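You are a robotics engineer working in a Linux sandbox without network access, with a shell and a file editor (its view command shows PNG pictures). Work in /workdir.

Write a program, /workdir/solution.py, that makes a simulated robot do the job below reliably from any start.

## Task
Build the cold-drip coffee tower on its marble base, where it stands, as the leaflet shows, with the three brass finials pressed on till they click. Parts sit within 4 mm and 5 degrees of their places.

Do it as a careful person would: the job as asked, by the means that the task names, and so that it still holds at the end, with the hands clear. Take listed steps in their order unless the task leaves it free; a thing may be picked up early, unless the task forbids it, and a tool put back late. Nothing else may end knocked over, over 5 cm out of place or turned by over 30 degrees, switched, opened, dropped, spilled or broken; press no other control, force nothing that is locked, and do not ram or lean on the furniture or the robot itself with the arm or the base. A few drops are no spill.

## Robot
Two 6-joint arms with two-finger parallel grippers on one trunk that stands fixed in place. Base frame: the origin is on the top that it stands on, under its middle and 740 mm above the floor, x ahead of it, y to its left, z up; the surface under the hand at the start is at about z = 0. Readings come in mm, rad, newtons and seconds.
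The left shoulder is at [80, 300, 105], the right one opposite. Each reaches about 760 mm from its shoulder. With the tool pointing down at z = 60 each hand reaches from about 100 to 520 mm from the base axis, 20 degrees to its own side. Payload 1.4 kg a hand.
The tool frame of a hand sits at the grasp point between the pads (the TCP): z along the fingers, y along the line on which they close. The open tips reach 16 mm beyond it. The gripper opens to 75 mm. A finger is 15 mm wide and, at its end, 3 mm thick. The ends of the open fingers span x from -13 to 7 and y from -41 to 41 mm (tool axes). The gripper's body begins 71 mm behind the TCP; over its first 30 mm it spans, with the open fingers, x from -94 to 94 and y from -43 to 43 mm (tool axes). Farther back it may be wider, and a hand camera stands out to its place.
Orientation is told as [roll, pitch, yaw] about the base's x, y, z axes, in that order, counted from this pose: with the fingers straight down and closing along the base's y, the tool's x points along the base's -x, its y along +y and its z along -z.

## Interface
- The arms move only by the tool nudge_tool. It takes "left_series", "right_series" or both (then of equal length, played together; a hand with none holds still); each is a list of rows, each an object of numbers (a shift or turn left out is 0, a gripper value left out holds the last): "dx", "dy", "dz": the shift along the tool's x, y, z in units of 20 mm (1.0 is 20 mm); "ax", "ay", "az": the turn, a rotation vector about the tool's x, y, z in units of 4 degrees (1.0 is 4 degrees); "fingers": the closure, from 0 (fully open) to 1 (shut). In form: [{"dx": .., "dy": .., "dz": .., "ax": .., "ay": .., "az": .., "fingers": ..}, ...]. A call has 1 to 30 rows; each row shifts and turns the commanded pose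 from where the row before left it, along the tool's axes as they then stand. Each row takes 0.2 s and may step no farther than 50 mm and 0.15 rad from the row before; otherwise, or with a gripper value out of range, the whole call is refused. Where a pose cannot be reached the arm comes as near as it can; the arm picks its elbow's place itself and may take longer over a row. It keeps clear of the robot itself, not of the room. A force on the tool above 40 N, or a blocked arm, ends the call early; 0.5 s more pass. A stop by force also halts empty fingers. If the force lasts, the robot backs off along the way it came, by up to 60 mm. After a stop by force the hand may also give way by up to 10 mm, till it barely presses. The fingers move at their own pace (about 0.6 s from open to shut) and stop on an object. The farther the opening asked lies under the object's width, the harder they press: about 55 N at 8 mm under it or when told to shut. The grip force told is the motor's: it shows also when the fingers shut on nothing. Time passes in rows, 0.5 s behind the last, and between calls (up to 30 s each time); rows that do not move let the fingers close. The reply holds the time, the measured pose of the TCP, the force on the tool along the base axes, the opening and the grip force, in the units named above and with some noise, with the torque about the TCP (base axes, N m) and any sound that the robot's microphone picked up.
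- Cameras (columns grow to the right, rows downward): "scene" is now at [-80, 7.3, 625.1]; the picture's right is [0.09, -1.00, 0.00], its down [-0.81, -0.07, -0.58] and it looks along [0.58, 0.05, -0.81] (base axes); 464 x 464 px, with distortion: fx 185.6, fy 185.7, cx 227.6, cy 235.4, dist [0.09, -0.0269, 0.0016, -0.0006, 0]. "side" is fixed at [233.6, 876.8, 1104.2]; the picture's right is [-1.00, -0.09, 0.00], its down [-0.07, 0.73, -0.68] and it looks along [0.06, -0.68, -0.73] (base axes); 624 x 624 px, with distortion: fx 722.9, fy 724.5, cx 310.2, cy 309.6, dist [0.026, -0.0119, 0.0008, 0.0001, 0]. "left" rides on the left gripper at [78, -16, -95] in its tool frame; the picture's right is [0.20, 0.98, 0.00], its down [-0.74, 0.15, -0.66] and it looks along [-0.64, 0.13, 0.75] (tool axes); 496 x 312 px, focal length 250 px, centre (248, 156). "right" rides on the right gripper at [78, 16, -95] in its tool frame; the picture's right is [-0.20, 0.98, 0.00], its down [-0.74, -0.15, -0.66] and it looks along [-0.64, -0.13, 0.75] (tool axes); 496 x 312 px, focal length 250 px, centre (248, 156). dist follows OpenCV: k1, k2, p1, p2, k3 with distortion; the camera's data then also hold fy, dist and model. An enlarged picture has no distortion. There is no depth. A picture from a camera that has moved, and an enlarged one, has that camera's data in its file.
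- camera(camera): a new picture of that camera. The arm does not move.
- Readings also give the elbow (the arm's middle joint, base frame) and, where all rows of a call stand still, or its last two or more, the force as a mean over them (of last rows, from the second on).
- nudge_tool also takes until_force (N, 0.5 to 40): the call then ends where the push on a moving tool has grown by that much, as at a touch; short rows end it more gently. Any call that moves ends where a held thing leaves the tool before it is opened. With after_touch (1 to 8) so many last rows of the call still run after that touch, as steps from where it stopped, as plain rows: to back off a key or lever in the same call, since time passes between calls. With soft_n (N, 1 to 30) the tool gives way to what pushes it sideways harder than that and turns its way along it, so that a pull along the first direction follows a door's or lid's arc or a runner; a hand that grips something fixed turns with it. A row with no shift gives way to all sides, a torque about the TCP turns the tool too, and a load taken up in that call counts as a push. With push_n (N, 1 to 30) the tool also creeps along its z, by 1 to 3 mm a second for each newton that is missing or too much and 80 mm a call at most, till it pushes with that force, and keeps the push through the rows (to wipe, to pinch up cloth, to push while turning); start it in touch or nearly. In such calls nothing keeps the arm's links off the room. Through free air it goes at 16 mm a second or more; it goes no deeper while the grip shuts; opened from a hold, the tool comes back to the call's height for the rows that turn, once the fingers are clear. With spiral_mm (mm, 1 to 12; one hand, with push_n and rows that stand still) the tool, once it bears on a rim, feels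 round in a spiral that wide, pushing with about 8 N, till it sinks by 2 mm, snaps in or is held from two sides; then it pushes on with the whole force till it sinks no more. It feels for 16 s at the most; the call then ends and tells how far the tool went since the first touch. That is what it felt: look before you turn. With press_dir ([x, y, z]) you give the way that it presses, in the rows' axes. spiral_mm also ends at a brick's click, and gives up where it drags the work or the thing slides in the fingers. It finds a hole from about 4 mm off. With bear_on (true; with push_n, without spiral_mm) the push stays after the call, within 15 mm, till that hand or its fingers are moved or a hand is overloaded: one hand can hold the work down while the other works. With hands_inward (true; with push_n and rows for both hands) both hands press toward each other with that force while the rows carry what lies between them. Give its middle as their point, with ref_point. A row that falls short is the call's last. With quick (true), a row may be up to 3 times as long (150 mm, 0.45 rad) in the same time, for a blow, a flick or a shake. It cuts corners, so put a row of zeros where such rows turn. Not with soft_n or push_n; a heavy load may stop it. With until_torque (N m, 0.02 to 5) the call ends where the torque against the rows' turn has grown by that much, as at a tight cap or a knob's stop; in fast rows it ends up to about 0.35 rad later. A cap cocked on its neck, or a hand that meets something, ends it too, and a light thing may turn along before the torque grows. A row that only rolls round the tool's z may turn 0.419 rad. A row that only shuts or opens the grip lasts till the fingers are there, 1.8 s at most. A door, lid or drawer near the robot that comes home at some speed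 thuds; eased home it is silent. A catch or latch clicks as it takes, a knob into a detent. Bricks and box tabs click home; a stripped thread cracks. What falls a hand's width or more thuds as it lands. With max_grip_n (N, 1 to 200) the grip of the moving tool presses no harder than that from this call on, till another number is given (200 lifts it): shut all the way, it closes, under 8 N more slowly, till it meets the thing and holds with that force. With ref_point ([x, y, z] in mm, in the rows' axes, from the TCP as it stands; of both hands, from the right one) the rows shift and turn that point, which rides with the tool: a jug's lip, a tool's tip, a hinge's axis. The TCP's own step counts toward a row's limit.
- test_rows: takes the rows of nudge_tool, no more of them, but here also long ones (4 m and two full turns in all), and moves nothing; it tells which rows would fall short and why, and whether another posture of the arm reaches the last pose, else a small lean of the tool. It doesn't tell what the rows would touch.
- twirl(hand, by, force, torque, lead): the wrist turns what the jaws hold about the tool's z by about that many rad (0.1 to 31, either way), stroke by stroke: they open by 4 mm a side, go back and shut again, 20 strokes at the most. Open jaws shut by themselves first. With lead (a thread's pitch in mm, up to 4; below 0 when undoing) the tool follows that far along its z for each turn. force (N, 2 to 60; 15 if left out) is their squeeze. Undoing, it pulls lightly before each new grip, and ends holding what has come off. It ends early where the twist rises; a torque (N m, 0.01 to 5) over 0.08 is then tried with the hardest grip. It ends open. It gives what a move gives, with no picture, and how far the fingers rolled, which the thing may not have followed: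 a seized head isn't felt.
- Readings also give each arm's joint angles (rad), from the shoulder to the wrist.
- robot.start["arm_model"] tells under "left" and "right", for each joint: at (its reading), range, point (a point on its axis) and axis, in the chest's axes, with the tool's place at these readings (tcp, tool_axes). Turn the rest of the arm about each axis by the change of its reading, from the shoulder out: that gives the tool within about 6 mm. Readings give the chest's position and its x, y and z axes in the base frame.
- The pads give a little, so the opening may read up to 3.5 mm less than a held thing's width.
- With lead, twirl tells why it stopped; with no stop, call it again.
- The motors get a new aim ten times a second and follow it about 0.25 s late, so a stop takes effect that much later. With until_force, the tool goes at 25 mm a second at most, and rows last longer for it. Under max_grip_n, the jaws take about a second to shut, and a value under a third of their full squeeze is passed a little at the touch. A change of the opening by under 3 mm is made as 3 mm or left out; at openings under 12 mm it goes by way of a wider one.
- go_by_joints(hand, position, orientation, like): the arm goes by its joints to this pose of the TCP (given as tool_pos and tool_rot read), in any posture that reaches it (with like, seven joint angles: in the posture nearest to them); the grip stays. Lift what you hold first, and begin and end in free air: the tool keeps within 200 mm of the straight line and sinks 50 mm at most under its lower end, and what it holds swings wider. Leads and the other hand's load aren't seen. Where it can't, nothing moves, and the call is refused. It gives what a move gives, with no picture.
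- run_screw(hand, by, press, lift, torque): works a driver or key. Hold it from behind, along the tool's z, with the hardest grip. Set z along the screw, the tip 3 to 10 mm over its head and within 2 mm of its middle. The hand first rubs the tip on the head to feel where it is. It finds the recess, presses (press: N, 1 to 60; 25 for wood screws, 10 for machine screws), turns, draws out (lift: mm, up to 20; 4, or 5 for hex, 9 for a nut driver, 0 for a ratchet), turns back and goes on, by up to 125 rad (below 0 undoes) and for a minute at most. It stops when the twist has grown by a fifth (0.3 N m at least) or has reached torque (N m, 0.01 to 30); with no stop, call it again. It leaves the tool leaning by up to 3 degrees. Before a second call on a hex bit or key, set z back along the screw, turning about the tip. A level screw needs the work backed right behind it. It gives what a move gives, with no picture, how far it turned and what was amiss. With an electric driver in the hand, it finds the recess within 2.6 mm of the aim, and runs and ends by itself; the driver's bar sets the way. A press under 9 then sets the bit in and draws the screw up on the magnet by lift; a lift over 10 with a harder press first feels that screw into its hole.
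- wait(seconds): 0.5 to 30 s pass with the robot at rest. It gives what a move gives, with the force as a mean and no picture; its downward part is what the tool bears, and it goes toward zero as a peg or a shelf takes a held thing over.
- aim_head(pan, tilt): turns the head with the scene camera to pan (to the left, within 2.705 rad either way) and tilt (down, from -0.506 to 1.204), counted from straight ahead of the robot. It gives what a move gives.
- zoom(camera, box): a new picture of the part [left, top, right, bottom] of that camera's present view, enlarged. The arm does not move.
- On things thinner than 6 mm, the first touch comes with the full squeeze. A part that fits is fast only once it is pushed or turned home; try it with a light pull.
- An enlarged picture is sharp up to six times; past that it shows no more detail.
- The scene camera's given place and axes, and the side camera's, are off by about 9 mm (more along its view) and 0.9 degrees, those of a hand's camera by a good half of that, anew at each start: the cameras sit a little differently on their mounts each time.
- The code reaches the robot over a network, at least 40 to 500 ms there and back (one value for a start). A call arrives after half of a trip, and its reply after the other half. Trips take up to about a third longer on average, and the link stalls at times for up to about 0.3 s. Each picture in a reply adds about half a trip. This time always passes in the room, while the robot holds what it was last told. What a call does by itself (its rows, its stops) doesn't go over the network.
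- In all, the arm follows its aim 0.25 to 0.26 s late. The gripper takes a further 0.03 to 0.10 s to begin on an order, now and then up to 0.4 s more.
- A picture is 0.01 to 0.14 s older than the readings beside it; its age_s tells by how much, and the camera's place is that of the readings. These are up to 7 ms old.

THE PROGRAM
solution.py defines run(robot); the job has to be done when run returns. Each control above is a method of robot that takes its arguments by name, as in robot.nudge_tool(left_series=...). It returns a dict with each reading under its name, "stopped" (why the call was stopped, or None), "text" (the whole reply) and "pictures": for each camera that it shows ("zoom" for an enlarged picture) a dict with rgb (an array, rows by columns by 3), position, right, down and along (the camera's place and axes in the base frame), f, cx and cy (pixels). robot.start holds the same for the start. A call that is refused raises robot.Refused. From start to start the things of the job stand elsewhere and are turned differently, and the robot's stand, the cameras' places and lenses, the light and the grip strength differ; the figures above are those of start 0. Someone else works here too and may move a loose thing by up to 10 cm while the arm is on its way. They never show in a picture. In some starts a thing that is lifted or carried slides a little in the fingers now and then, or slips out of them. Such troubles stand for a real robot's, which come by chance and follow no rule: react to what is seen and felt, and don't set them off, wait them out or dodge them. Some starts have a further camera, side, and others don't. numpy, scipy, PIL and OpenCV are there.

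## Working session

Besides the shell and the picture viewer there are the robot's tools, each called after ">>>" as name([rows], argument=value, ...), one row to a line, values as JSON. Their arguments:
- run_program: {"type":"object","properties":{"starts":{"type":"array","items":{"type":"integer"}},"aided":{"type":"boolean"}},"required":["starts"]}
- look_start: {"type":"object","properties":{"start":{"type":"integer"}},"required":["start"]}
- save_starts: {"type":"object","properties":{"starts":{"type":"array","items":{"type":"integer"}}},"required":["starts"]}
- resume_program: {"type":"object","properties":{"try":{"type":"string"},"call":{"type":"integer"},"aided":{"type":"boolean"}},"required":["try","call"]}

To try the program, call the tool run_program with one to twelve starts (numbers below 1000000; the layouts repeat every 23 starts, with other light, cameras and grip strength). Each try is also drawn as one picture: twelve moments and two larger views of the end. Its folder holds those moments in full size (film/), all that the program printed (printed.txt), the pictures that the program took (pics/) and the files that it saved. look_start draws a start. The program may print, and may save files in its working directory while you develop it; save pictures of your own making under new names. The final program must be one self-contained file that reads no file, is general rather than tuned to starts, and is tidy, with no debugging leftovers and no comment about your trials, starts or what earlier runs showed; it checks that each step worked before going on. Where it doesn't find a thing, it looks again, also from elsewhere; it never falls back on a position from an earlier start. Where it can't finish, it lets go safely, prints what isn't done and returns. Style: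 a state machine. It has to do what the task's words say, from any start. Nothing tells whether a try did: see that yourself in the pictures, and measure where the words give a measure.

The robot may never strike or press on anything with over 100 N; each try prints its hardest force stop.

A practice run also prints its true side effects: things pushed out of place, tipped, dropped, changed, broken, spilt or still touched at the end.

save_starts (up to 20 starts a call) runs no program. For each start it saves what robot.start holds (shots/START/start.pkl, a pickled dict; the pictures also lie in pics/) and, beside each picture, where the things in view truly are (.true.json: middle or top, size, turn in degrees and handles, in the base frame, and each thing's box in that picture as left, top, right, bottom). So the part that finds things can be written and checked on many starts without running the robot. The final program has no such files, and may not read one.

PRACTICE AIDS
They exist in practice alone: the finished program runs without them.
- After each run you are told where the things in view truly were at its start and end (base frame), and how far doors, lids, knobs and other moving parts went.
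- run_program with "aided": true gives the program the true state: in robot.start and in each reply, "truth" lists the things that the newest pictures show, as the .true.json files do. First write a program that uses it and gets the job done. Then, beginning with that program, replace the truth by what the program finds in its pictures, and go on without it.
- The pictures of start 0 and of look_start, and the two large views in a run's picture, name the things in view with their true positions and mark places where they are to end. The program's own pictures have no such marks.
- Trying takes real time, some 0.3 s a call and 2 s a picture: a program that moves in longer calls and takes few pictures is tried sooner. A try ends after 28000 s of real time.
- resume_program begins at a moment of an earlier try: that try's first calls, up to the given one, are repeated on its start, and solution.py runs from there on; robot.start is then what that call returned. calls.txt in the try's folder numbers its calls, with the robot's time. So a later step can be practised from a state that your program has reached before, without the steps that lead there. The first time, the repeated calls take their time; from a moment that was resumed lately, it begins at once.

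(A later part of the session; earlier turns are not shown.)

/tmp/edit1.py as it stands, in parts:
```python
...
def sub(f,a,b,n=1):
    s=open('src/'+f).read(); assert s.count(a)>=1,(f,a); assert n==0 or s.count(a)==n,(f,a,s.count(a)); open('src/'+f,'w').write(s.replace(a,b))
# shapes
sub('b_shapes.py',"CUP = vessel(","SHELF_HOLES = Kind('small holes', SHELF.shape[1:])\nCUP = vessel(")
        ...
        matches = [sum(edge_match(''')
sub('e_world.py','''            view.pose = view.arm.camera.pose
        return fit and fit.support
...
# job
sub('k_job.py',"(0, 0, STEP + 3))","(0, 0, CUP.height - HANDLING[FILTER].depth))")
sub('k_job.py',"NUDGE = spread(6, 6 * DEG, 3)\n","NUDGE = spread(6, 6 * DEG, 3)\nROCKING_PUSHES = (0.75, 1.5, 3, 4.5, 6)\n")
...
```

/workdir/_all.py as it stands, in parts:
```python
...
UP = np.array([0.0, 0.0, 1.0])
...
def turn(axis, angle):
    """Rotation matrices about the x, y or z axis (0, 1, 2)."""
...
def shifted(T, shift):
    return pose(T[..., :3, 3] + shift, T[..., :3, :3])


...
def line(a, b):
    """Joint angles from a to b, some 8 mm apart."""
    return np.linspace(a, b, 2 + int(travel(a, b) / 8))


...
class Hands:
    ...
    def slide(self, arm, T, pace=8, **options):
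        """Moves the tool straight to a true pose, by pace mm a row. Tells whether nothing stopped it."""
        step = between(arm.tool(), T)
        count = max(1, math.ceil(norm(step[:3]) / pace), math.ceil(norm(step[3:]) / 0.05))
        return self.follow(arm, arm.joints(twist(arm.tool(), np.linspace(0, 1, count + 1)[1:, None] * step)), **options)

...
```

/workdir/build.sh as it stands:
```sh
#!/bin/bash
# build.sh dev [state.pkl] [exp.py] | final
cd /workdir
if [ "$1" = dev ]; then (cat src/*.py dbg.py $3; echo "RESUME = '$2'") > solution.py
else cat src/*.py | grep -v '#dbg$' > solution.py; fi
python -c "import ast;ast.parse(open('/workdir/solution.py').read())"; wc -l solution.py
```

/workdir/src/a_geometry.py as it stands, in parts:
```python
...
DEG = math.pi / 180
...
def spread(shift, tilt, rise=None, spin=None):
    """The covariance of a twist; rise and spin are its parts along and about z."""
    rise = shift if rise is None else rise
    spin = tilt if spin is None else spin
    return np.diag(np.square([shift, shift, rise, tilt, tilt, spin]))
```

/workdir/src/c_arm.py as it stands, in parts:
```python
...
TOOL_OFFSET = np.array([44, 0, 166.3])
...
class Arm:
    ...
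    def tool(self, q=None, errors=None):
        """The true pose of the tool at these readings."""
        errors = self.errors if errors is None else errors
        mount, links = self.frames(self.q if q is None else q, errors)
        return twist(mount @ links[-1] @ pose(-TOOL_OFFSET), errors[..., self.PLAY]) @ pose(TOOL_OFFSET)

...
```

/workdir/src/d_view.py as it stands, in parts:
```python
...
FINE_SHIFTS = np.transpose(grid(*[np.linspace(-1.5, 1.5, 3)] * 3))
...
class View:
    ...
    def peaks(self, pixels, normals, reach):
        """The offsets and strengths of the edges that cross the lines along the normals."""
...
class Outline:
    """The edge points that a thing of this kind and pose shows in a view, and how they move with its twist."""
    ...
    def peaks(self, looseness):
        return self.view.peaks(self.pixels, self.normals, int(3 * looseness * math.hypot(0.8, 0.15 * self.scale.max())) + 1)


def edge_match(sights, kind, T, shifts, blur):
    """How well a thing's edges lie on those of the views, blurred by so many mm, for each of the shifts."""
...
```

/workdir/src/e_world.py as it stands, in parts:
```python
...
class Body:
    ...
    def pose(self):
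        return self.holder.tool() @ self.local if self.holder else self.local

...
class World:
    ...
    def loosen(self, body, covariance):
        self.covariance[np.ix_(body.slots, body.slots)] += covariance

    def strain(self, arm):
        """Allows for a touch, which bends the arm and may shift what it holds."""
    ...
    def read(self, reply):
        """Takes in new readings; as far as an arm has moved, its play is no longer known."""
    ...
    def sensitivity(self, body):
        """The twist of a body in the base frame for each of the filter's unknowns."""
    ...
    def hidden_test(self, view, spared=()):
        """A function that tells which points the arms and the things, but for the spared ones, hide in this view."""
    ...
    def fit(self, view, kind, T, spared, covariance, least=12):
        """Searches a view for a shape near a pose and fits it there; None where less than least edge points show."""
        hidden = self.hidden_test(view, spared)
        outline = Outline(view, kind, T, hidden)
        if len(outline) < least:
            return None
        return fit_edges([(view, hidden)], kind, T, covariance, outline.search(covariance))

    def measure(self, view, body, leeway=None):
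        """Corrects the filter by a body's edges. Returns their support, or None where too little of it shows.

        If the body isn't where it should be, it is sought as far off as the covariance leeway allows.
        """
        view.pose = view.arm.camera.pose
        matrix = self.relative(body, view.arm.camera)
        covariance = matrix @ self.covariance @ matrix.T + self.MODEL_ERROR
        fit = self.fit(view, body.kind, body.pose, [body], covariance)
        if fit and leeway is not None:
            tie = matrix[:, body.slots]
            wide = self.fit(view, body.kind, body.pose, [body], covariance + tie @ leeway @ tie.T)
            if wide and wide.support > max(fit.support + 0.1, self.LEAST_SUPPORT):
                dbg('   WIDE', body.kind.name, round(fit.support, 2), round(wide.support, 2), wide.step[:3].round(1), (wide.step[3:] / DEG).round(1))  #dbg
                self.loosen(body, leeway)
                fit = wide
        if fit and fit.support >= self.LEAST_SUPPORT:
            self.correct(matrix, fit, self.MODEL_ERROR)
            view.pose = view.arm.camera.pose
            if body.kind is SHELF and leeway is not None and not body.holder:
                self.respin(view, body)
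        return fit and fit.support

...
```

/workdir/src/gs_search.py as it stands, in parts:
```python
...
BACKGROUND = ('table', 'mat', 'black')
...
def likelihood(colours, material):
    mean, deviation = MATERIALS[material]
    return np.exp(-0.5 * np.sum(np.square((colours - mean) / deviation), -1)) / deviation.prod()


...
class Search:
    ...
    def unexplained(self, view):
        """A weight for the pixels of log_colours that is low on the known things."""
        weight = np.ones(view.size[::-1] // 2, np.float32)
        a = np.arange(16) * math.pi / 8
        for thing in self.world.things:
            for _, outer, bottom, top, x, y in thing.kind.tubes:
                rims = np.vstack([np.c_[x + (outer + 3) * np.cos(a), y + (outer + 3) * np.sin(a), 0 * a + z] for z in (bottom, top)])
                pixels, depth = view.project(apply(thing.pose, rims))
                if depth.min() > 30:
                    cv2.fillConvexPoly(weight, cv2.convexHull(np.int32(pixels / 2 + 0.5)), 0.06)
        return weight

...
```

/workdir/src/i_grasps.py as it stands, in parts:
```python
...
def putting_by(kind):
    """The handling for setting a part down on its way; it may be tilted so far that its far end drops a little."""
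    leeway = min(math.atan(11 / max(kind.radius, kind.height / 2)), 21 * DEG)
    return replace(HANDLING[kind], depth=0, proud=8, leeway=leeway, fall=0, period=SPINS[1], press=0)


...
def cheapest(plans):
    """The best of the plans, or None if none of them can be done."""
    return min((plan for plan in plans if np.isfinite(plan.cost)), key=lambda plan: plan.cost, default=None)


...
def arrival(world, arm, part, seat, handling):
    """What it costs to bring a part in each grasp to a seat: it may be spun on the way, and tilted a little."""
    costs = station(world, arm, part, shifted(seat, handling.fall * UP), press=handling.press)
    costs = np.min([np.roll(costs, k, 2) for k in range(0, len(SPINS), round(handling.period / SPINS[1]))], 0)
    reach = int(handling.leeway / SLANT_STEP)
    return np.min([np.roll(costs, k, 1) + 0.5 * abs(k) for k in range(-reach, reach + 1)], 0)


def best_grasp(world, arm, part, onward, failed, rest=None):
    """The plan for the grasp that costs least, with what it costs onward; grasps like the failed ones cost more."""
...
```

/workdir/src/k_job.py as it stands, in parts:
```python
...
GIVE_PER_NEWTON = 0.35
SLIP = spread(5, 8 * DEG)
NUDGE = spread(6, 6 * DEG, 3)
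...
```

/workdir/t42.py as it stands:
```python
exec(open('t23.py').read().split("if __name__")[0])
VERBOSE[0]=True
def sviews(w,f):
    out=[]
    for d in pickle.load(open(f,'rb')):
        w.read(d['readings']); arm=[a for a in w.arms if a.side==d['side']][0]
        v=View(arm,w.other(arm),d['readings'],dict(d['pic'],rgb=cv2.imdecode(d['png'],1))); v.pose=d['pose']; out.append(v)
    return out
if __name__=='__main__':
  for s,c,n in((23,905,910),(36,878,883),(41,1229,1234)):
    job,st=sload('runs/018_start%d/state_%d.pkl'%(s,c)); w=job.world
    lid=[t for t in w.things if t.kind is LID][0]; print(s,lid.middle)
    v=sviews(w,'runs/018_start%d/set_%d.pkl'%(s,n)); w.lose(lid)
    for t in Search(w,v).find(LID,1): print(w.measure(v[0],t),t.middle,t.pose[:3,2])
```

```bash
cd /workdir && cat > /tmp/e.py <<'EOF'
exec(open('/tmp/edit1.py').read().split('# shapes')[0])
sub('e_world.py','''        self.covariance[np.ix_(body.slots, body.slots)] += covariance

    def strain''','''        """Doubts a body's pose by a covariance in the base frame's axes."""
        axes = self.sensitivity(body)[:, body.slots]
        self.covariance[np.ix_(body.slots, body.slots)] += axes.T @ covariance @ axes

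    def strain''')
sub('e_world.py','''            tie = matrix[:, body.slots]
            wide = self.fit(view, body.kind, body.pose, [body], covariance + tie @ leeway @ tie.T)
''','''            wide = self.fit(view, body.kind, body.pose, [body], covariance + leeway)
''')
sub('k_job.py',"SLIP = spread(5, 8 * DEG)","SLIP = spread(4.5, 7 * DEG, 10)")
EOF
python /tmp/e.py; cat src/a_geometry.py src/b_shapes.py; sed -n '1,/^class Outline/p' src/d_view.py
```

```text
"""Builds the cold-drip coffee tower on its marble base.

Every part is a solid of revolution, so one edge model serves to find it, to measure it and to keep clear of it.
A Kalman filter holds the places of the parts together with the errors of the arms and of their cameras; each
picture of the hand cameras corrects it. A state machine (class Job) takes the leaflet's steps one by one.
Lengths are in mm, angles in rad, forces in N; poses are 4 x 4 matrices in the base frame.
"""
import math
from copy import copy
from dataclasses import dataclass, field, replace
from enum import Enum, auto

import cv2
import numpy as np
from scipy.linalg import block_diag
from scipy.sparse.csgraph import dijkstra
from scipy.spatial.transform import Rotation

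# ---------------------------------------------------------------------------------------------------- geometry

DEG = math.pi / 180
UP = np.array([0.0, 0.0, 1.0])
LEVEL = np.eye(3)
CHANCE = np.random.default_rng(0)
DOWNWARD = np.diag([-1.0, 1.0, -1.0])


def norm(v):
    return np.linalg.norm(v, axis=-1)


def unit(v):
    v = np.asarray(v, float)
    return v / np.maximum(norm(v), 1e-12)[..., None]


def angle_between(a, b):
    return np.arccos(np.clip(np.sum(unit(a) * unit(b), -1), -1, 1))


def grid(*axes):
    """All combinations of the given values, as one flat array for each axis."""
    return [a.ravel() for a in np.meshgrid(*axes, indexing='ij')]


def turn(axis, angle):
    """Rotation matrices about the x, y or z axis (0, 1, 2)."""
    angle = np.asarray(angle, float)
    R = np.zeros(angle.shape + (3, 3))
    i, j = (axis + 1) % 3, (axis + 2) % 3
    R[..., axis, axis] = 1
    R[..., i, i] = R[..., j, j] = np.cos(angle)
    R[..., j, i] = np.sin(angle)
    R[..., i, j] = -np.sin(angle)
    return R


def rotation(vector):
    return Rotation.from_rotvec(np.array(vector, float)).as_matrix()


def alignment(a, b):
    """The smallest rotation that takes the direction a to the direction b."""
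    return rotation(unit(np.cross(a, b) + [1e-9, 0, 0]) * angle_between(a, b)[..., None])


def pose(position=(0, 0, 0), R=LEVEL):
    position = np.asarray(position, float)
    T = np.zeros(np.broadcast_shapes(position.shape[:-1], R.shape[:-2]) + (4, 4))
    T[..., :3, :3], T[..., :3, 3], T[..., 3, 3] = R, position, 1
    return T


def inverse(T):
    R = T[..., :3, :3].swapaxes(-1, -2)
    return pose(-(R @ T[..., :3, 3:])[..., 0], R)


def apply(T, points):
    return points @ T[..., :3, :3].swapaxes(-1, -2) + T[..., None, :3, 3]


def along(T, height):
    """The point at this height on the z axis of a pose."""
    return T[..., :3, 3] + height * T[..., :3, 2]


def shifted(T, shift):
    return pose(T[..., :3, 3] + shift, T[..., :3, :3])


def twist(T, x):
    """A pose shifted by x[:3] and turned by x[3:] about its own origin."""
    return pose(T[..., :3, 3] + x[..., :3], rotation(x[..., 3:6]) @ T[..., :3, :3])


def between(A, B):
    """The twist that takes the pose A to the pose B."""
    turned = Rotation.from_matrix(B[..., :3, :3] @ A[..., :3, :3].swapaxes(-1, -2)).as_rotvec()
    return np.concatenate([B[..., :3, 3] - A[..., :3, 3], turned], -1)


def motion(points, origin):
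    """How points move with a twist about the origin: n x 3 x 6."""
    arm = np.cross(LEVEL, (points - origin)[:, None, :]).swapaxes(1, 2)
    return np.concatenate([np.broadcast_to(LEVEL, arm.shape), arm], 2)


def transfer(origin, point):
    """The matrix that restates a twist about the origin as a twist about the point."""
    return np.vstack([motion(point[None], origin)[0], np.eye(6)[3:]])


def spread(shift, tilt, rise=None, spin=None):
    """The covariance of a twist; rise and spin are its parts along and about z."""
    rise = shift if rise is None else rise
    spin = tilt if spin is None else spin
    return np.diag(np.square([shift, shift, rise, tilt, tilt, spin]))


# ------------------------------------------------------------------------------------------------------ shapes

class Lathe:
    """A solid of revolution. Its profile (radius, height) runs from the foot outward, up and back in.

    marks are corners of the profile that show as a line though they are blunt, faint ones show no line;
    a clear solid hides nothing.
    """

    def __init__(self, profile, at=(0, 0), marks=(), faint=(), clear=False):
        self.profile = p = np.array(profile, float)
        self.at, self.marks, self.faint, self.clear = np.array([*at, 0.0]), marks, faint, clear
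        steps = np.diff(p, axis=0)
        self.length = norm(steps)
        self.normal = n = steps[:, ::-1] * [1, -1] / self.length[:, None]
        mitre = (n[:-1] + n[1:]) / np.maximum(1 + np.sum(n[:-1] * n[1:], 1), 0.5)[:, None]
        self.core = p - 0.25 * np.vstack([n[:1], mitre, n[-1:]])
        self.core[p[:, 0] == 0, 0] = 0
        self.centre = self.at + UP * (p[:, 1].min() + p[:, 1].max()) / 2
        self.reach = math.hypot(p[:, 0].max(), np.ptp(p[:, 1]) / 2)

    def edges(self, eye, pitch):
        """Points on the lines that show from the eye, pitch rad apart; rows hold a point and its tangent."""
        gap = pitch * max(norm(eye - self.centre), 60)
        rows = [self.flanks(eye - self.at, i, gap) for i in range(len(self.length))]
        rows += [self.circle(eye - self.at, i, gap) for i in range(1, len(self.length))]
        return np.vstack(rows) + np.r_[self.at, 0, 0, 0]

    def flanks(self, eye, i, gap):
        (r0, z0), (r1, z1), (outward, upward) = self.profile[i], self.profile[i + 1], self.normal[i]
        count = round(self.length[i] / gap)
        grazing = (outward * r0 + upward * (z0 - eye[2])) / (outward * norm(eye[:2]) + 1e-9)
        if outward < 0.05 or abs(grazing) >= 1 or not count:
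            return np.zeros((0, 6))
        side, s = grid([1, -1], (np.arange(count) + 0.5) / count)
        a = math.atan2(eye[1], eye[0]) + side * math.acos(grazing)
        radial = np.c_[np.cos(a), np.sin(a), 0 * a]
        run = (r1 - r0) * radial + (z1 - z0) * UP
        return np.c_[r0 * radial + z0 * UP + s[:, None] * run, unit(run)]

    def circle(self, eye, i, gap):
        (r, z), before, after = self.profile[i], self.normal[i - 1], self.normal[i]
        if r == 0 or i in self.faint:
            return np.zeros((0, 6))
        count = max(8, int(2 * math.pi * r / gap))
        a = (np.arange(count) + 0.5) * 2 * math.pi / count
        facing = [n[0] * (norm(eye[:2]) * np.cos(a) - r) + n[1] * (eye[2] - z) > 0 for n in (before, after)]
        convex = before[0] * after[1] - before[1] * after[0] > 1e-3
        sharp = before @ after < 0.55 or i in self.marks
        shows = (facing[0] != facing[1]) & convex | (facing[0] & facing[1] | self.clear) & sharp
        a = a[shows] + math.atan2(eye[1], eye[0])
        return np.c_[r * np.cos(a), r * np.sin(a), 0 * a + z, -np.sin(a), np.cos(a), 0 * a]

    def hides(self, eye, points):
        """Which of the points lie behind the solid."""
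        rays, centre = points - eye, self.centre - eye
        nearest = np.clip(rays @ centre / np.sum(rays * rays, 1), 0, 1)
        hidden = norm(rays * nearest[:, None] - centre) < self.reach
        if self.clear or not hidden.any():
            return np.zeros(len(points), bool)
        (ex, ey, ez), (dx, dy, dz) = eye - self.at, rays[hidden].T[:, :, None]
        (r0, z0), (widen, rise) = self.core[:-1].T, np.diff(self.core, axis=0).T
        with np.errstate(invalid='ignore', divide='ignore'):
            r, dr = r0 + widen / rise * (ez - z0), widen / rise * dz
            a, b, c = dx * dx + dy * dy - dr * dr, ex * dx + ey * dy - r * dr, ex * ex + ey * ey - r * r
            t = (np.multiply.outer([1, -1], np.sqrt(b * b - a * c)) - b) / a
            cone = ((t > 0) & (t < 1) & (np.abs((ez + t * dz - z0) / rise - 0.5) <= 0.5)).any(0)
            t = (z0 + rise / 2 - ez) / dz
            disc = (t > 0) & (t < 1) & (np.abs((np.hypot(ex + t * dx, ey + t * dy) - r0) / widen - 0.5) <= 0.5)
        hidden[hidden] = np.where(np.abs(rise) < 0.3, disc, cone).any(1)
        return hidden


class Wire:
    """A chain of straight edges."""

    def __init__(self, corners):
        self.corners = np.array(corners, float)

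    def edges(self, eye, pitch):
        rows = []
        for a, b in zip(self.corners[:-1], self.corners[1:]):
            count = max(1, int(norm(b - a) / (pitch * norm((a + b) / 2 - eye))))
            s = (np.arange(count) + 0.5) / count
            rows.append(np.c_[a + s[:, None] * (b - a), np.tile(unit(b - a), (count, 1))])
        return np.vstack(rows)

    @staticmethod
    def hides(eye, points):
        return np.zeros(len(points), bool)


class Slab(Wire):
    """A rectangular plate whose top lies at z = 0."""

    def __init__(self, near, far, half_width, thickness):
        super().__init__([(x, y * half_width, 0) for x, y in ((near, 1), (near, -1), (far, -1), (far, 1), (near, 1))])
        self.thickness = thickness

    def edges(self, eye, pitch):
        top = super().edges(eye, pitch)
        faces_eye = np.sum(np.cross(top[:, 3:], UP) * (eye - top[:, :3]), 1) > 0
        return np.vstack([top, top[faces_eye] - [0, 0, self.thickness, 0, 0, 0]])


class Placed:
    """A shape at a pose."""

    def __init__(self, shape, T):
        self.shape, self.pose, self.inverse = shape, T, inverse(T)

    def edges(self, eye, pitch):
        rows = self.shape.edges(apply(self.inverse, eye[None])[0], pitch)
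        return np.c_[apply(self.pose, rows[:, :3]), rows[:, 3:] @ self.inverse[:3, :3]]

    def hides(self, eye, points):
        return self.shape.hides(apply(self.inverse, eye[None])[0], apply(self.inverse, points))


@dataclass(eq=False)
class Kind:
    """A kind of thing, in its own frame: z runs up its axis from the foot.

    shape is what the cameras see; tubes (inner radius, outer radius, bottom, top, x, y) are the room that it takes;
    coat (material, radius, bottom, top) is a cylinder that shows its colour; spins are its distinct turns about z.
    """
    name: str
    shape: list
    tubes: list = ()
    coat: tuple = None
    spins: tuple = (0,)

    def __post_init__(self):
        self.tubes = np.array([(*tube, 0, 0)[:6] for tube in self.tubes], float).reshape(-1, 6)
        self.height = self.tubes[:, 3].max(initial=0)
        self.radius = self.tubes[:, 1].max(initial=0)

    def edges(self, eye, pitch):
        return np.vstack([piece.edges(eye, pitch) for piece in self.shape])

    def hides(self, eye, points):
        return np.any([piece.hides(eye, points) for piece in self.shape], 0)

    def spheres(self):
        """Spheres (x, y, z, radius) that trace the thing's outside."""
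        rows = []
        for inner, outer, bottom, top, x, y in self.tubes:
            size = min(outer, (top - bottom) / 2, 10)
            for ring in np.arange(outer - size, inner - size, -22).clip(0):
                count = 1 + int(2 * math.pi * ring / 17)
                a, z = grid(np.arange(count) * 2 * math.pi / count,
                            np.linspace(bottom + size, top - size, 1 + math.ceil((top - bottom - 2 * size) / 16)))
                rows.append(np.c_[x + ring * np.cos(a), y + ring * np.sin(a), z, 0 * z + size])
        return np.vstack(rows)

    def coat_points(self):
        _, radius, bottom, top = self.coat
        a = np.arange(13) * 2 * math.pi * 5 / 13
        return np.c_[radius * np.cos(a), radius * np.sin(a), np.linspace(bottom, top, 13)]

    def foot_height(self, tilt):
        """How high its foot is over the floor when it is tilted by so much."""
        corners = np.vstack([self.tubes[:, [1, 2]], self.tubes[:, [1, 3]]])
        return (np.stack([np.sin(tilt), -np.cos(tilt)], -1) @ corners.T).max(-1)

    def resting(self, tilt, heading):
        """Its poses at these tilts toward these headings, with its middle over the origin and touching z = 0."""
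        R = turn(2, heading) @ turn(1, tilt)
        return pose(-self.height / 2 * R[..., 2] * [1, 1, 0] + self.foot_height(tilt)[..., None] * UP, R)

    def stances(self, headings):
        """The poses in which it stays standing or, toward so many headings, lying."""
        if len(self.spins) > 1:
            return self.resting(np.zeros(len(self.spins)), np.array(self.spins))
        tilts = np.arange(181) * DEG
        middle = np.pad(self.foot_height(tilts) + np.cos(tilts) * self.height / 2, 1, 'reflect')
        steady = tilts[(middle[1:-1] < middle[:-2]) & (middle[1:-1] < middle[2:])]
        tilt, heading = grid(steady, np.arange(headings) * 2 * math.pi / headings)
        distinct = (np.sin(tilt) > 0.1) | (heading == 0)
        return self.resting(tilt[distinct], heading[distinct])


PINS = [(62 * math.cos(a), 62 * math.sin(a)) for a in (0, 120 * DEG, 240 * DEG)]
MAT_TOP = 8
BASE_TOP = 20
SHELF_TOP = 10
PIN_LENGTH = 21
STEP = 32


def post(name, shoulder, wood):
    top = shoulder + PIN_LENGTH
    profile = [(0, 0), (8.4, 0), (9.1, 0.7), (9.1, 14), (9.3, 14.2), (9.3, shoulder), (4.75, shoulder),
               (4.75, top - 1.2), (3.55, top), (0, top)]
    return Kind(name, [Lathe(profile, marks=(3,), faint=(4,))], [(0, 9.3, 0, shoulder), (0, 4.75, shoulder, top)],
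                (wood, 0, 18, shoulder - 4))


def vessel(name, top, glass):
    profile = [(0, 0), (2.8, 0), (3.6, 8.7), (21.6, 21.3), (21.6, STEP), (28, STEP), (28, top), (25, top),
               (25, STEP + 3), (0, STEP + 3)]
    return Kind(name, [Lathe(profile, faint=(2, 8))], [(25, 28, STEP, top), (0, 21.3, 19, STEP + 3), (0, 6, 0, 19)],
                (glass, 17, 45, top - 8))


THIRD_TURN = tuple(np.arange(-56, 60, 8) * DEG)
HOLDERS = [(78, 255), (78, -160)]
HOLDER_TOP = 37
STANDS = [(-70, 272), (-70, -272)]
BASE = Kind('marble base',
            [Lathe([(0, 0), (85, 0), (85, 18), (83, 20), (0, 20)], marks=(2,)),
             Lathe([(36.5, 20), (41.5, 20), (41.5, 22.5), (36.5, 22.5), (36.5, 20.01)])]
            + [Lathe([(0, 20), (4.75, 20), (4.75, 29.8), (3.55, 31), (0, 31)], at=pin) for pin in PINS],
            [(0, 85, 0, 20)] + [(0, 4.75, 20, 31, *pin) for pin in PINS], spins=THIRD_TURN)
BARE_BASE = Kind('marble base', BASE.shape[:2], BASE.tubes[:1], ('white', 55, 19, 21), THIRD_TURN)
MAT = Kind('mat',
           [Slab(-146, 124, 372, MAT_TOP)]
           + [Lathe([(22.5, 0), (27, 0), (27, HOLDER_TOP), (22.5, HOLDER_TOP), (22.5, 0.01)], at=at) for at in HOLDERS],
           [(22.5, 27, 0, HOLDER_TOP, *at) for at in HOLDERS] + [(30, 55, 0, 12, *at) for at in STANDS])
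CARAFE = Kind('carafe',
              [Lathe([(0, 0), (35.6, 0), (35.6, 50), (24.3, 70), (24.3, 92), (22, 92), (22, 89)], clear=True),
               Lathe([(24.3, 72), (26.3, 72), (26.3, 85.8), (24.3, 85.8), (24.3, 72.01)])],
              [(0, 36, 0, 54), (0, 31, 54, 64), (0, 26.3, 64, 92)], ('cork', 25, 78, 80))
LONG_POST = post('long post', 120, 'oak')
SHORT_POST = post('short post', 105, 'walnut')
SHELF = Kind('shelf',
             [Lathe([(22, 0), (76, 0), (76, 10), (22, 10), (22, 0.01)])]
             + [Lathe([(6.4, 10), (5.4, 10), (5.4, 9)], at=pin, clear=True) for pin in PINS],
             [(22, 76, 0, 10)], ('walnut', 66, 6, 8), THIRD_TURN)
SHELF_HOLES = Kind('small holes', SHELF.shape[1:])
CUP = vessel('brew cup', 90, 'amber')
TANK = vessel('water tank', 109, 'blue')
FILTER = Kind('filter disc',
              [Lathe([(0, 0), (23.5, 0), (23.5, 3.3), (2.4, 3.3), (2.4, 30.5), (7, 30.5), (7, 44), (4.3, 47), (0, 47)])],
              [(0, 23.5, 0, 4), (0, 2.4, 4, 31), (0, 7, 31, 47)], ('white', 16, 2, 3))
SCREEN = Kind('drip screen',
              [Lathe([(0, 0), (21.5, 0), (23.3, 1), (23.3, 5.2), (29.5, 5.2), (29.5, 8), (15, 8), (15, 21.3),
                      (14, 22.3), (10.8, 22.3), (10.8, 8), (0, 8)], faint=(10,))],
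              [(0, 23.5, 0, 5), (0, 29.5, 5, 8), (0, 15, 8, 22)], ('steel', 17, 7, 12))
LID = Kind('lid',
           [Lathe([(0, 0), (21.8, 0), (24, 1.8), (24, 7), (29.5, 7), (29.5, 12), (28, 13.5), (5.8, 13.5), (5.8, 17),
                   (9.8, 20), (9.8, 31), (8, 33), (0, 33)], marks=(1, 5, 6, 9, 10, 11))],
           [(0, 24, 0, 7), (0, 29.5, 7, 13.5), (0, 9.8, 13.5, 33)], ('walnut', 20, 9, 13))
FINIAL = Kind('finial',
              [Lathe([(0, 11), (5.25, 11), (5.25, 0), (8.7, 0), (9.5, 0.8), (9.5, 11.5), (11.05, 15.5), (10.7, 21.5),
                      (7.4, 25.3), (0, 26.5)], marks=(4, 5), faint=(1,))],
              [(0, 9.5, 0, 12), (0, 11, 12, 22), (0, 7.5, 22, 26.5)], ('brass', 4, 5, 21))


# ---------------------------------------------------------------------------------------------------- pictures

OPPONENT_COLOURS = np.array([[0.33, 0.34, 0.33], [0.7, 0, -0.7], [-0.5, 1, -0.5]], np.float32)
FINE_SHIFTS = np.transpose(grid(*[np.linspace(-1.5, 1.5, 3)] * 3))
FINE_SPINS = np.arange(-60, 60, 2) * DEG


class View:
    """One picture of a hand camera, with the readings that go with it."""

    def __init__(self, arm, other, readings, picture):
        self.arm, self.readings, self.picture, self.pose = arm, readings, picture, arm.camera.pose
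        self.own_arm, self.other_arm = copy(arm), copy(other)
        self.image = cv2.GaussianBlur(picture['rgb'].astype(np.float32), (0, 0), 0.7) @ OPPONENT_COLOURS.T
        self.size = np.array(self.image.shape[1::-1])
        self.focal, self.centre = picture['f'], np.array([picture['cx'], picture['cy']]) - 0.5
        self.grain = max(0.6, float(np.median(norm(self.image[:, 2:] - self.image[:, :-2]))) / 2)
        self.maps = {}

    @property
    def eye(self):
        return self.pose[:3, 3]

    def project(self, points):
        """Pixels and depths of points."""
        local = (points - self.eye) @ self.pose[:3, :3]
        return self.centre + self.focal * local[..., :2] / np.maximum(local[..., 2:], 1), local[..., 2]

    def rays(self, pixels):
        return np.c_[(pixels - self.centre) / self.focal, np.ones(len(pixels))] @ self.pose[:3, :3].T

    def frames(self, points, border=3):
        pixels, depth = self.project(points)
        return (depth > 15) & (pixels > border).all(-1) & (pixels < self.size - 1 - border).all(-1)

    def flow(self, points):
        """Pixels moved for each mm that the points move: n x 2 x 3."""
        axes, (pixels, depth) = self.pose[:3, :3].T, self.project(points)
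        return (self.focal * axes[:2] - (pixels - self.centre)[:, :, None] * axes[2]) / depth[:, None, None]

    def peaks(self, pixels, normals, reach):
        """The offsets and strengths of the edges that cross the lines along the normals."""
        steps = np.arange(-reach - 2, reach + 3)
        lines = pixels[:, None] + steps[:, None] * normals[:, None]
        aside = (normals[:, ::-1] * [1, -1])[:, None]
        colours = np.mean([cv2.remap(self.image, (lines + k * aside).astype(np.float32), None, cv2.INTER_LINEAR,
                                     borderMode=cv2.BORDER_REPLICATE) for k in (-2, -0.7, 0.7, 2)], 0)
        slope = norm(colours[:, 2:] - colours[:, :-2]) / 2
        before, here, after = slope[:, :-2], slope[:, 1:-1], slope[:, 2:]
        top = (here > before) & (here >= after)
        offsets = steps[2:-2] + np.where(top, (before - after) / np.minimum(2 * (before - 2 * here + after), -1e-6), 0)
        return offsets, top * here ** 4 / (here ** 4 + (1.8 * self.grain) ** 4) * np.minimum(here / 20, 1) ** 0.4

    def edge_maps(self, blur):
        """For eight directions, how much more edge there is at each pixel than round about it, in per cent."""
        if not self.maps:
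            dx, dy = (cv2.Sobel(self.image, cv2.CV_32F, k, 1 - k, scale=1 / 8) for k in (1, 0))
            slopes = [norm(math.cos(a) * dx + math.sin(a) * dy) for a in np.arange(8) * math.pi / 8]
            edges = np.array([np.maximum(slopes[k] - 1.5 * slopes[k - 4], 0) ** 2 for k in range(8)])
            self.maps[0] = np.uint8(100 * edges / (edges + (1.8 * self.grain) ** 2))
        if blur not in self.maps:
            maps = [cv2.GaussianBlur(np.float32(edge), (0, 0), blur) for edge in self.maps[0]]
            maps = [edge - cv2.blur(edge, (8 * blur + 7,) * 2) for edge in maps]
            self.maps[blur] = np.pad(np.int8(np.rint(maps)), ((0, 0), (1, 1), (1, 1)))
        return self.maps[blur]

    def lookup(self, maps, layers, pixels):
        """Values of maps that have an empty border, which stands for all that is outside the picture."""
        x, y = np.moveaxis(np.clip(pixels + 1.5, 0, self.size + 1).astype(np.int32), -1, 0)
        return maps[layers, y, x].astype(np.float32)


def power_of_two(blur):
    return int(2 ** np.clip(round(math.log2(blur)), 0, 3))


def direction_layers(normals):
    return np.rint(np.arctan2(normals[..., 1], normals[..., 0]) * 8 / math.pi).astype(int) % 8


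class Outline:
```

```bash
cd /workdir && cat src/*.py | grep -v '#dbg$' > /tmp/final.py; awk 'length>120{print FILENAME": "FNR": "length": "$0}' src/*.py | grep -v '#dbg$'; grep -n -i "dbg" /tmp/final.py; python -m pyflakes /tmp/final.py 2>&1 | head
```

```text
src/b_shapes.py: 234: 121:               [Lathe([(0, 0), (23.5, 0), (23.5, 3.3), (2.4, 3.3), (2.4, 30.5), (7, 30.5), (7, 44), (4.3, 47), (0, 47)])],
src/c_arm.py: 36: 121:     return shoulder, elbow, wrist, knuckle, knuckle @ pose(R=turn(0, q[..., 4]) @ turn(2, q[..., 5])) @ pose(TOOL_OFFSET)
src/d_view.py: 126: 123:         near = strengths * np.exp(-0.5 * ((offsets - (self.jacobian @ step)[:, None]) / (looseness * noise)[:, None]) ** 2)
src/d_view.py: 133: 124:         return self.view.peaks(self.pixels, self.normals, int(3 * looseness * math.hypot(0.8, 0.15 * self.scale.max())) + 1)
src/e_world.py: 222: 124:         sizes = {thing: len(Outline(view, thing.kind, thing.pose, self.hidden_test(view, [thing]), 10)) for thing in things}
src/gs_search.py: 85: 133:                 rims = np.vstack([np.c_[x + (outer + 3) * np.cos(a), y + (outer + 3) * np.sin(a), 0 * a + z] for z in (bottom, top)])
src/gs_search.py: 96: 124:             layers = np.dstack([weight * own / (own + sum(likelihood(colours, other) for other in BACKGROUND) + 2), weight])
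src/gs_search.py: 100: 122:                                          flags=cv2.INTER_LINEAR | cv2.WARP_INVERSE_MAP) for level in range(self.shape[2])]
src/gs_search.py: 164: 124:                     results.append((np.mean([edge_match([sight], kind, T, FINE_SHIFTS, 0.3).max() for sight in sights]), T))
src/i_grasps.py: 170: 125:     return cheapest(best_grasp(world, arm, part, cost + arrival(world, arm, part, rest, putting_by(part.kind)), failed, rest)
src/i_grasps.py: 198: 121:     """A pose of the tool from which the open hand comes to this pose, or to which it leaves, on a free straight line."""
src/j_eyes.py: 28: 122:         """Takes the camera to where it sees a spot from another side than before. Tells whether there is such a place."""
src/k_job.py: 132: 123:         """Measures the part and its goal with the idle arm's camera and the working one's. Returns the part's supports."""
src/k_job.py: 150: 122:         """Watches the part at its goal; from two more sides if it shows badly or fails the test. Returns its supports."""
src/k_job.py: 427: 121:                 while (arm.tool() - aim)[2, 3] < 12 and self.hands.slide(arm, aim := shifted(aim, -10 * UP), 4, learn=0):
python3.13: No module named pyflakes
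```

```bash
cd /workdir && cat > /tmp/e.py <<'EOF'
exec(open('/tmp/edit1.py').read().split('# shapes')[0])
sub('b_shapes.py',"(7, 30.5), (7, 44), (4.3, 47), (0, 47)])],","(7, 30.5), (7, 44), (4.3, 47),\n                      (0, 47)])],")
sub('c_arm.py',"    return shoulder, elbow, wrist, knuckle, knuckle @ pose(R=turn(0, q[..., 4]) @ turn(2, q[..., 5])) @ pose(TOOL_OFFSET)",
 "    tool = knuckle @ pose(R=turn(0, q[..., 4]) @ turn(2, q[..., 5])) @ pose(TOOL_OFFSET)\n    return shoulder, elbow, wrist, knuckle, tool")
sub('d_view.py',"        near = strengths * np.exp(-0.5 * ((offsets - (self.jacobian @ step)[:, None]) / (looseness * noise)[:, None]) ** 2)\n",
 "        misses = (offsets - (self.jacobian @ step)[:, None]) / (looseness * noise)[:, None]\n        near = strengths * np.exp(-0.5 * misses ** 2)\n")
sub('d_view.py',"        return self.view.peaks(self.pixels, self.normals, int(3 * looseness * math.hypot(0.8, 0.15 * self.scale.max())) + 1)",
 "        reach = int(3 * looseness * math.hypot(0.8, 0.15 * self.scale.max())) + 1\n        return self.view.peaks(self.pixels, self.normals, reach)")
sub('e_world.py',"        sizes = {thing: len(Outline(view, thing.kind, thing.pose, self.hidden_test(view, [thing]), 10)) for thing in things}",
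 "        sizes = {thing: len(Outline(view, thing.kind, thing.pose, self.hidden_test(view, [thing]), 10))\n                 for thing in things}")
sub('gs_search.py',"""        a = np.arange(16) * math.pi / 8
        for thing in self.world.things:
            for _, outer, bottom, top, x, y in thing.kind.tubes:
                rims = np.vstack([np.c_[x + (outer + 3) * np.cos(a), y + (outer + 3) * np.sin(a), 0 * a + z] for z in (bottom, top)])
""","""        circle = turn(2, np.arange(16) * math.pi / 8)[..., 0]
        for thing in self.world.things:
            for _, outer, bottom, top, x, y in thing.kind.tubes:
                rims = np.vstack([(outer + 3) * circle + [x, y, z] for z in (bottom, top)])
""")
sub('gs_search.py',"""            layers = np.dstack([weight * own / (own + sum(likelihood(colours, other) for other in BACKGROUND) + 2), weight])
""","""            others = sum(likelihood(colours, other) for other in BACKGROUND) + 2
            layers = np.dstack([weight * own / (own + others), weight])
""")
sub('gs_search.py',"flags=cv2.INTER_LINEAR | cv2.WARP_INVERSE_MAP) for level in range(self.shape[2])]","flags=cv2.INTER_LINEAR | cv2.WARP_INVERSE_MAP)\n                     for level in range(self.shape[2])]")
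sub('gs_search.py',"""                    results.append((np.mean([edge_match([sight], kind, T, FINE_SHIFTS, 0.3).max() for sight in sights]), T))
""","""                    score = np.mean([edge_match([sight], kind, T, FINE_SHIFTS, 0.3).max() for sight in sights])
                    results.append((score, T))
""")
sub('i_grasps.py',"""    return cheapest(best_grasp(world, arm, part, cost + arrival(world, arm, part, rest, putting_by(part.kind)), failed, rest)
""","""    handling = putting_by(part.kind)
    return cheapest(best_grasp(world, arm, part, cost + arrival(world, arm, part, rest, handling), failed, rest)
""")
sub('i_grasps.py','"""A pose of the tool from which the open hand comes to this pose, or to which it leaves, on a free straight line."""','"""A pose from which the open hand comes to this pose of the tool, or to which it leaves, on a free line."""')
sub('j_eyes.py','"""Takes the camera to where it sees a spot from another side than before. Tells whether there is such a place."""','"""Takes the camera to where it sees a spot from another side than before. Tells whether it got there."""')
sub('k_job.py','''"""Measures the part and its goal with the idle arm's camera and the working one's. Returns the part's supports."""''','''"""Measures the part and its goal with the cameras of both arms. Returns the part's support in each view."""''')
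sub('k_job.py','"""Watches the part at its goal; from two more sides if it shows badly or fails the test. Returns its supports."""','"""Like watch, but from two more sides if the part shows badly or fails the test."""')
sub('k_job.py',"""                while (arm.tool() - aim)[2, 3] < 12 and self.hands.slide(arm, aim := shifted(aim, -10 * UP), 4, learn=0):
                    pass
""","""                while (arm.tool() - aim)[2, 3] < 12:
                    aim = shifted(aim, -10 * UP)
                    if not self.hands.slide(arm, aim, 4, learn=0):
                        break
""")
EOF
python /tmp/e.py; awk 'length>120{print FILENAME": "FNR": "length": "$0}' src/*.py | grep -v '#dbg$'; cat t34.py; (python t42.py | tail -3) ; time python t34.py 020_start46 020_start64 2>&1 | tail -20
```

```text
src=open('fake.py').read(); exec(src[:src.rindex("if __name__")])
LOG=[]
def dbg(*a):
    if len(a)>2 and (str(a[2])=='cost' and (a[3]>3.2 or a[-1] is not False) or a[0]=='SETBACK'): print('  ',*a[:9],'' if a[0]=='SETBACK' or a[-1] is False else 'DETOUR',flush=True)
lib.dbg=dbg
route0=lib.route
def route(clearance,start,goal):
    r=route0(clearance,start,goal)
    if r is None: print('   NOWAY',start,goal,clearance(np.array([start,goal])),'line',clearance(line(start,goal))[::4].round())
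    return r
lib.route=route
def inspect(self,thing):
    thing.sure=True
    if thing.kind is FINIAL and thing.middle[2]<10: thing.local=shifted(FINIAL.resting(np.array(83*DEG),np.array(2.5)),thing.middle*[1,1,0])
Eyes.inspect=inspect
for run in sys.argv[1:]:
    fs=sorted(glob.glob('runs/%s/state_*.pkl'%run),key=lambda f:int(f.split('_')[-1][:-4]))
    f=next(f for f in fs if sload(f)[0].steps); print(run,f); play(f,lambda s:0)
   holder lid 0
   holder lid 33.3
0.7324543542162877 [463.29 -63.2   61.54] [-0.   -0.01  1.  ]
020_start46 runs/020_start46/state_58.pkl
   lid right cost 3.4 slant 35 from [ 636. -225.   13.] [-0.03  0.01  1.  ] DETOUR
The tower is built.
calls 647 time 1391 cpu 87
020_start64 runs/020_start64/state_115.pkl
   lid right cost 3.2 slant 35 from [ 588. -155.   13.] [-0.02  0.03  1.  ] DETOUR
The tower is built.
calls 656 time 1600 cpu 166
real	3m40.918s
user	2m43.852s
sys	0m2.150s
```

```bash
cd /workdir && cp -r src old/src_7 && ./build.sh dev; df -h /workdir | tail -1
```

```text
2364 solution.py
/dev/vda        252G  6.1G   76G   8% /
```

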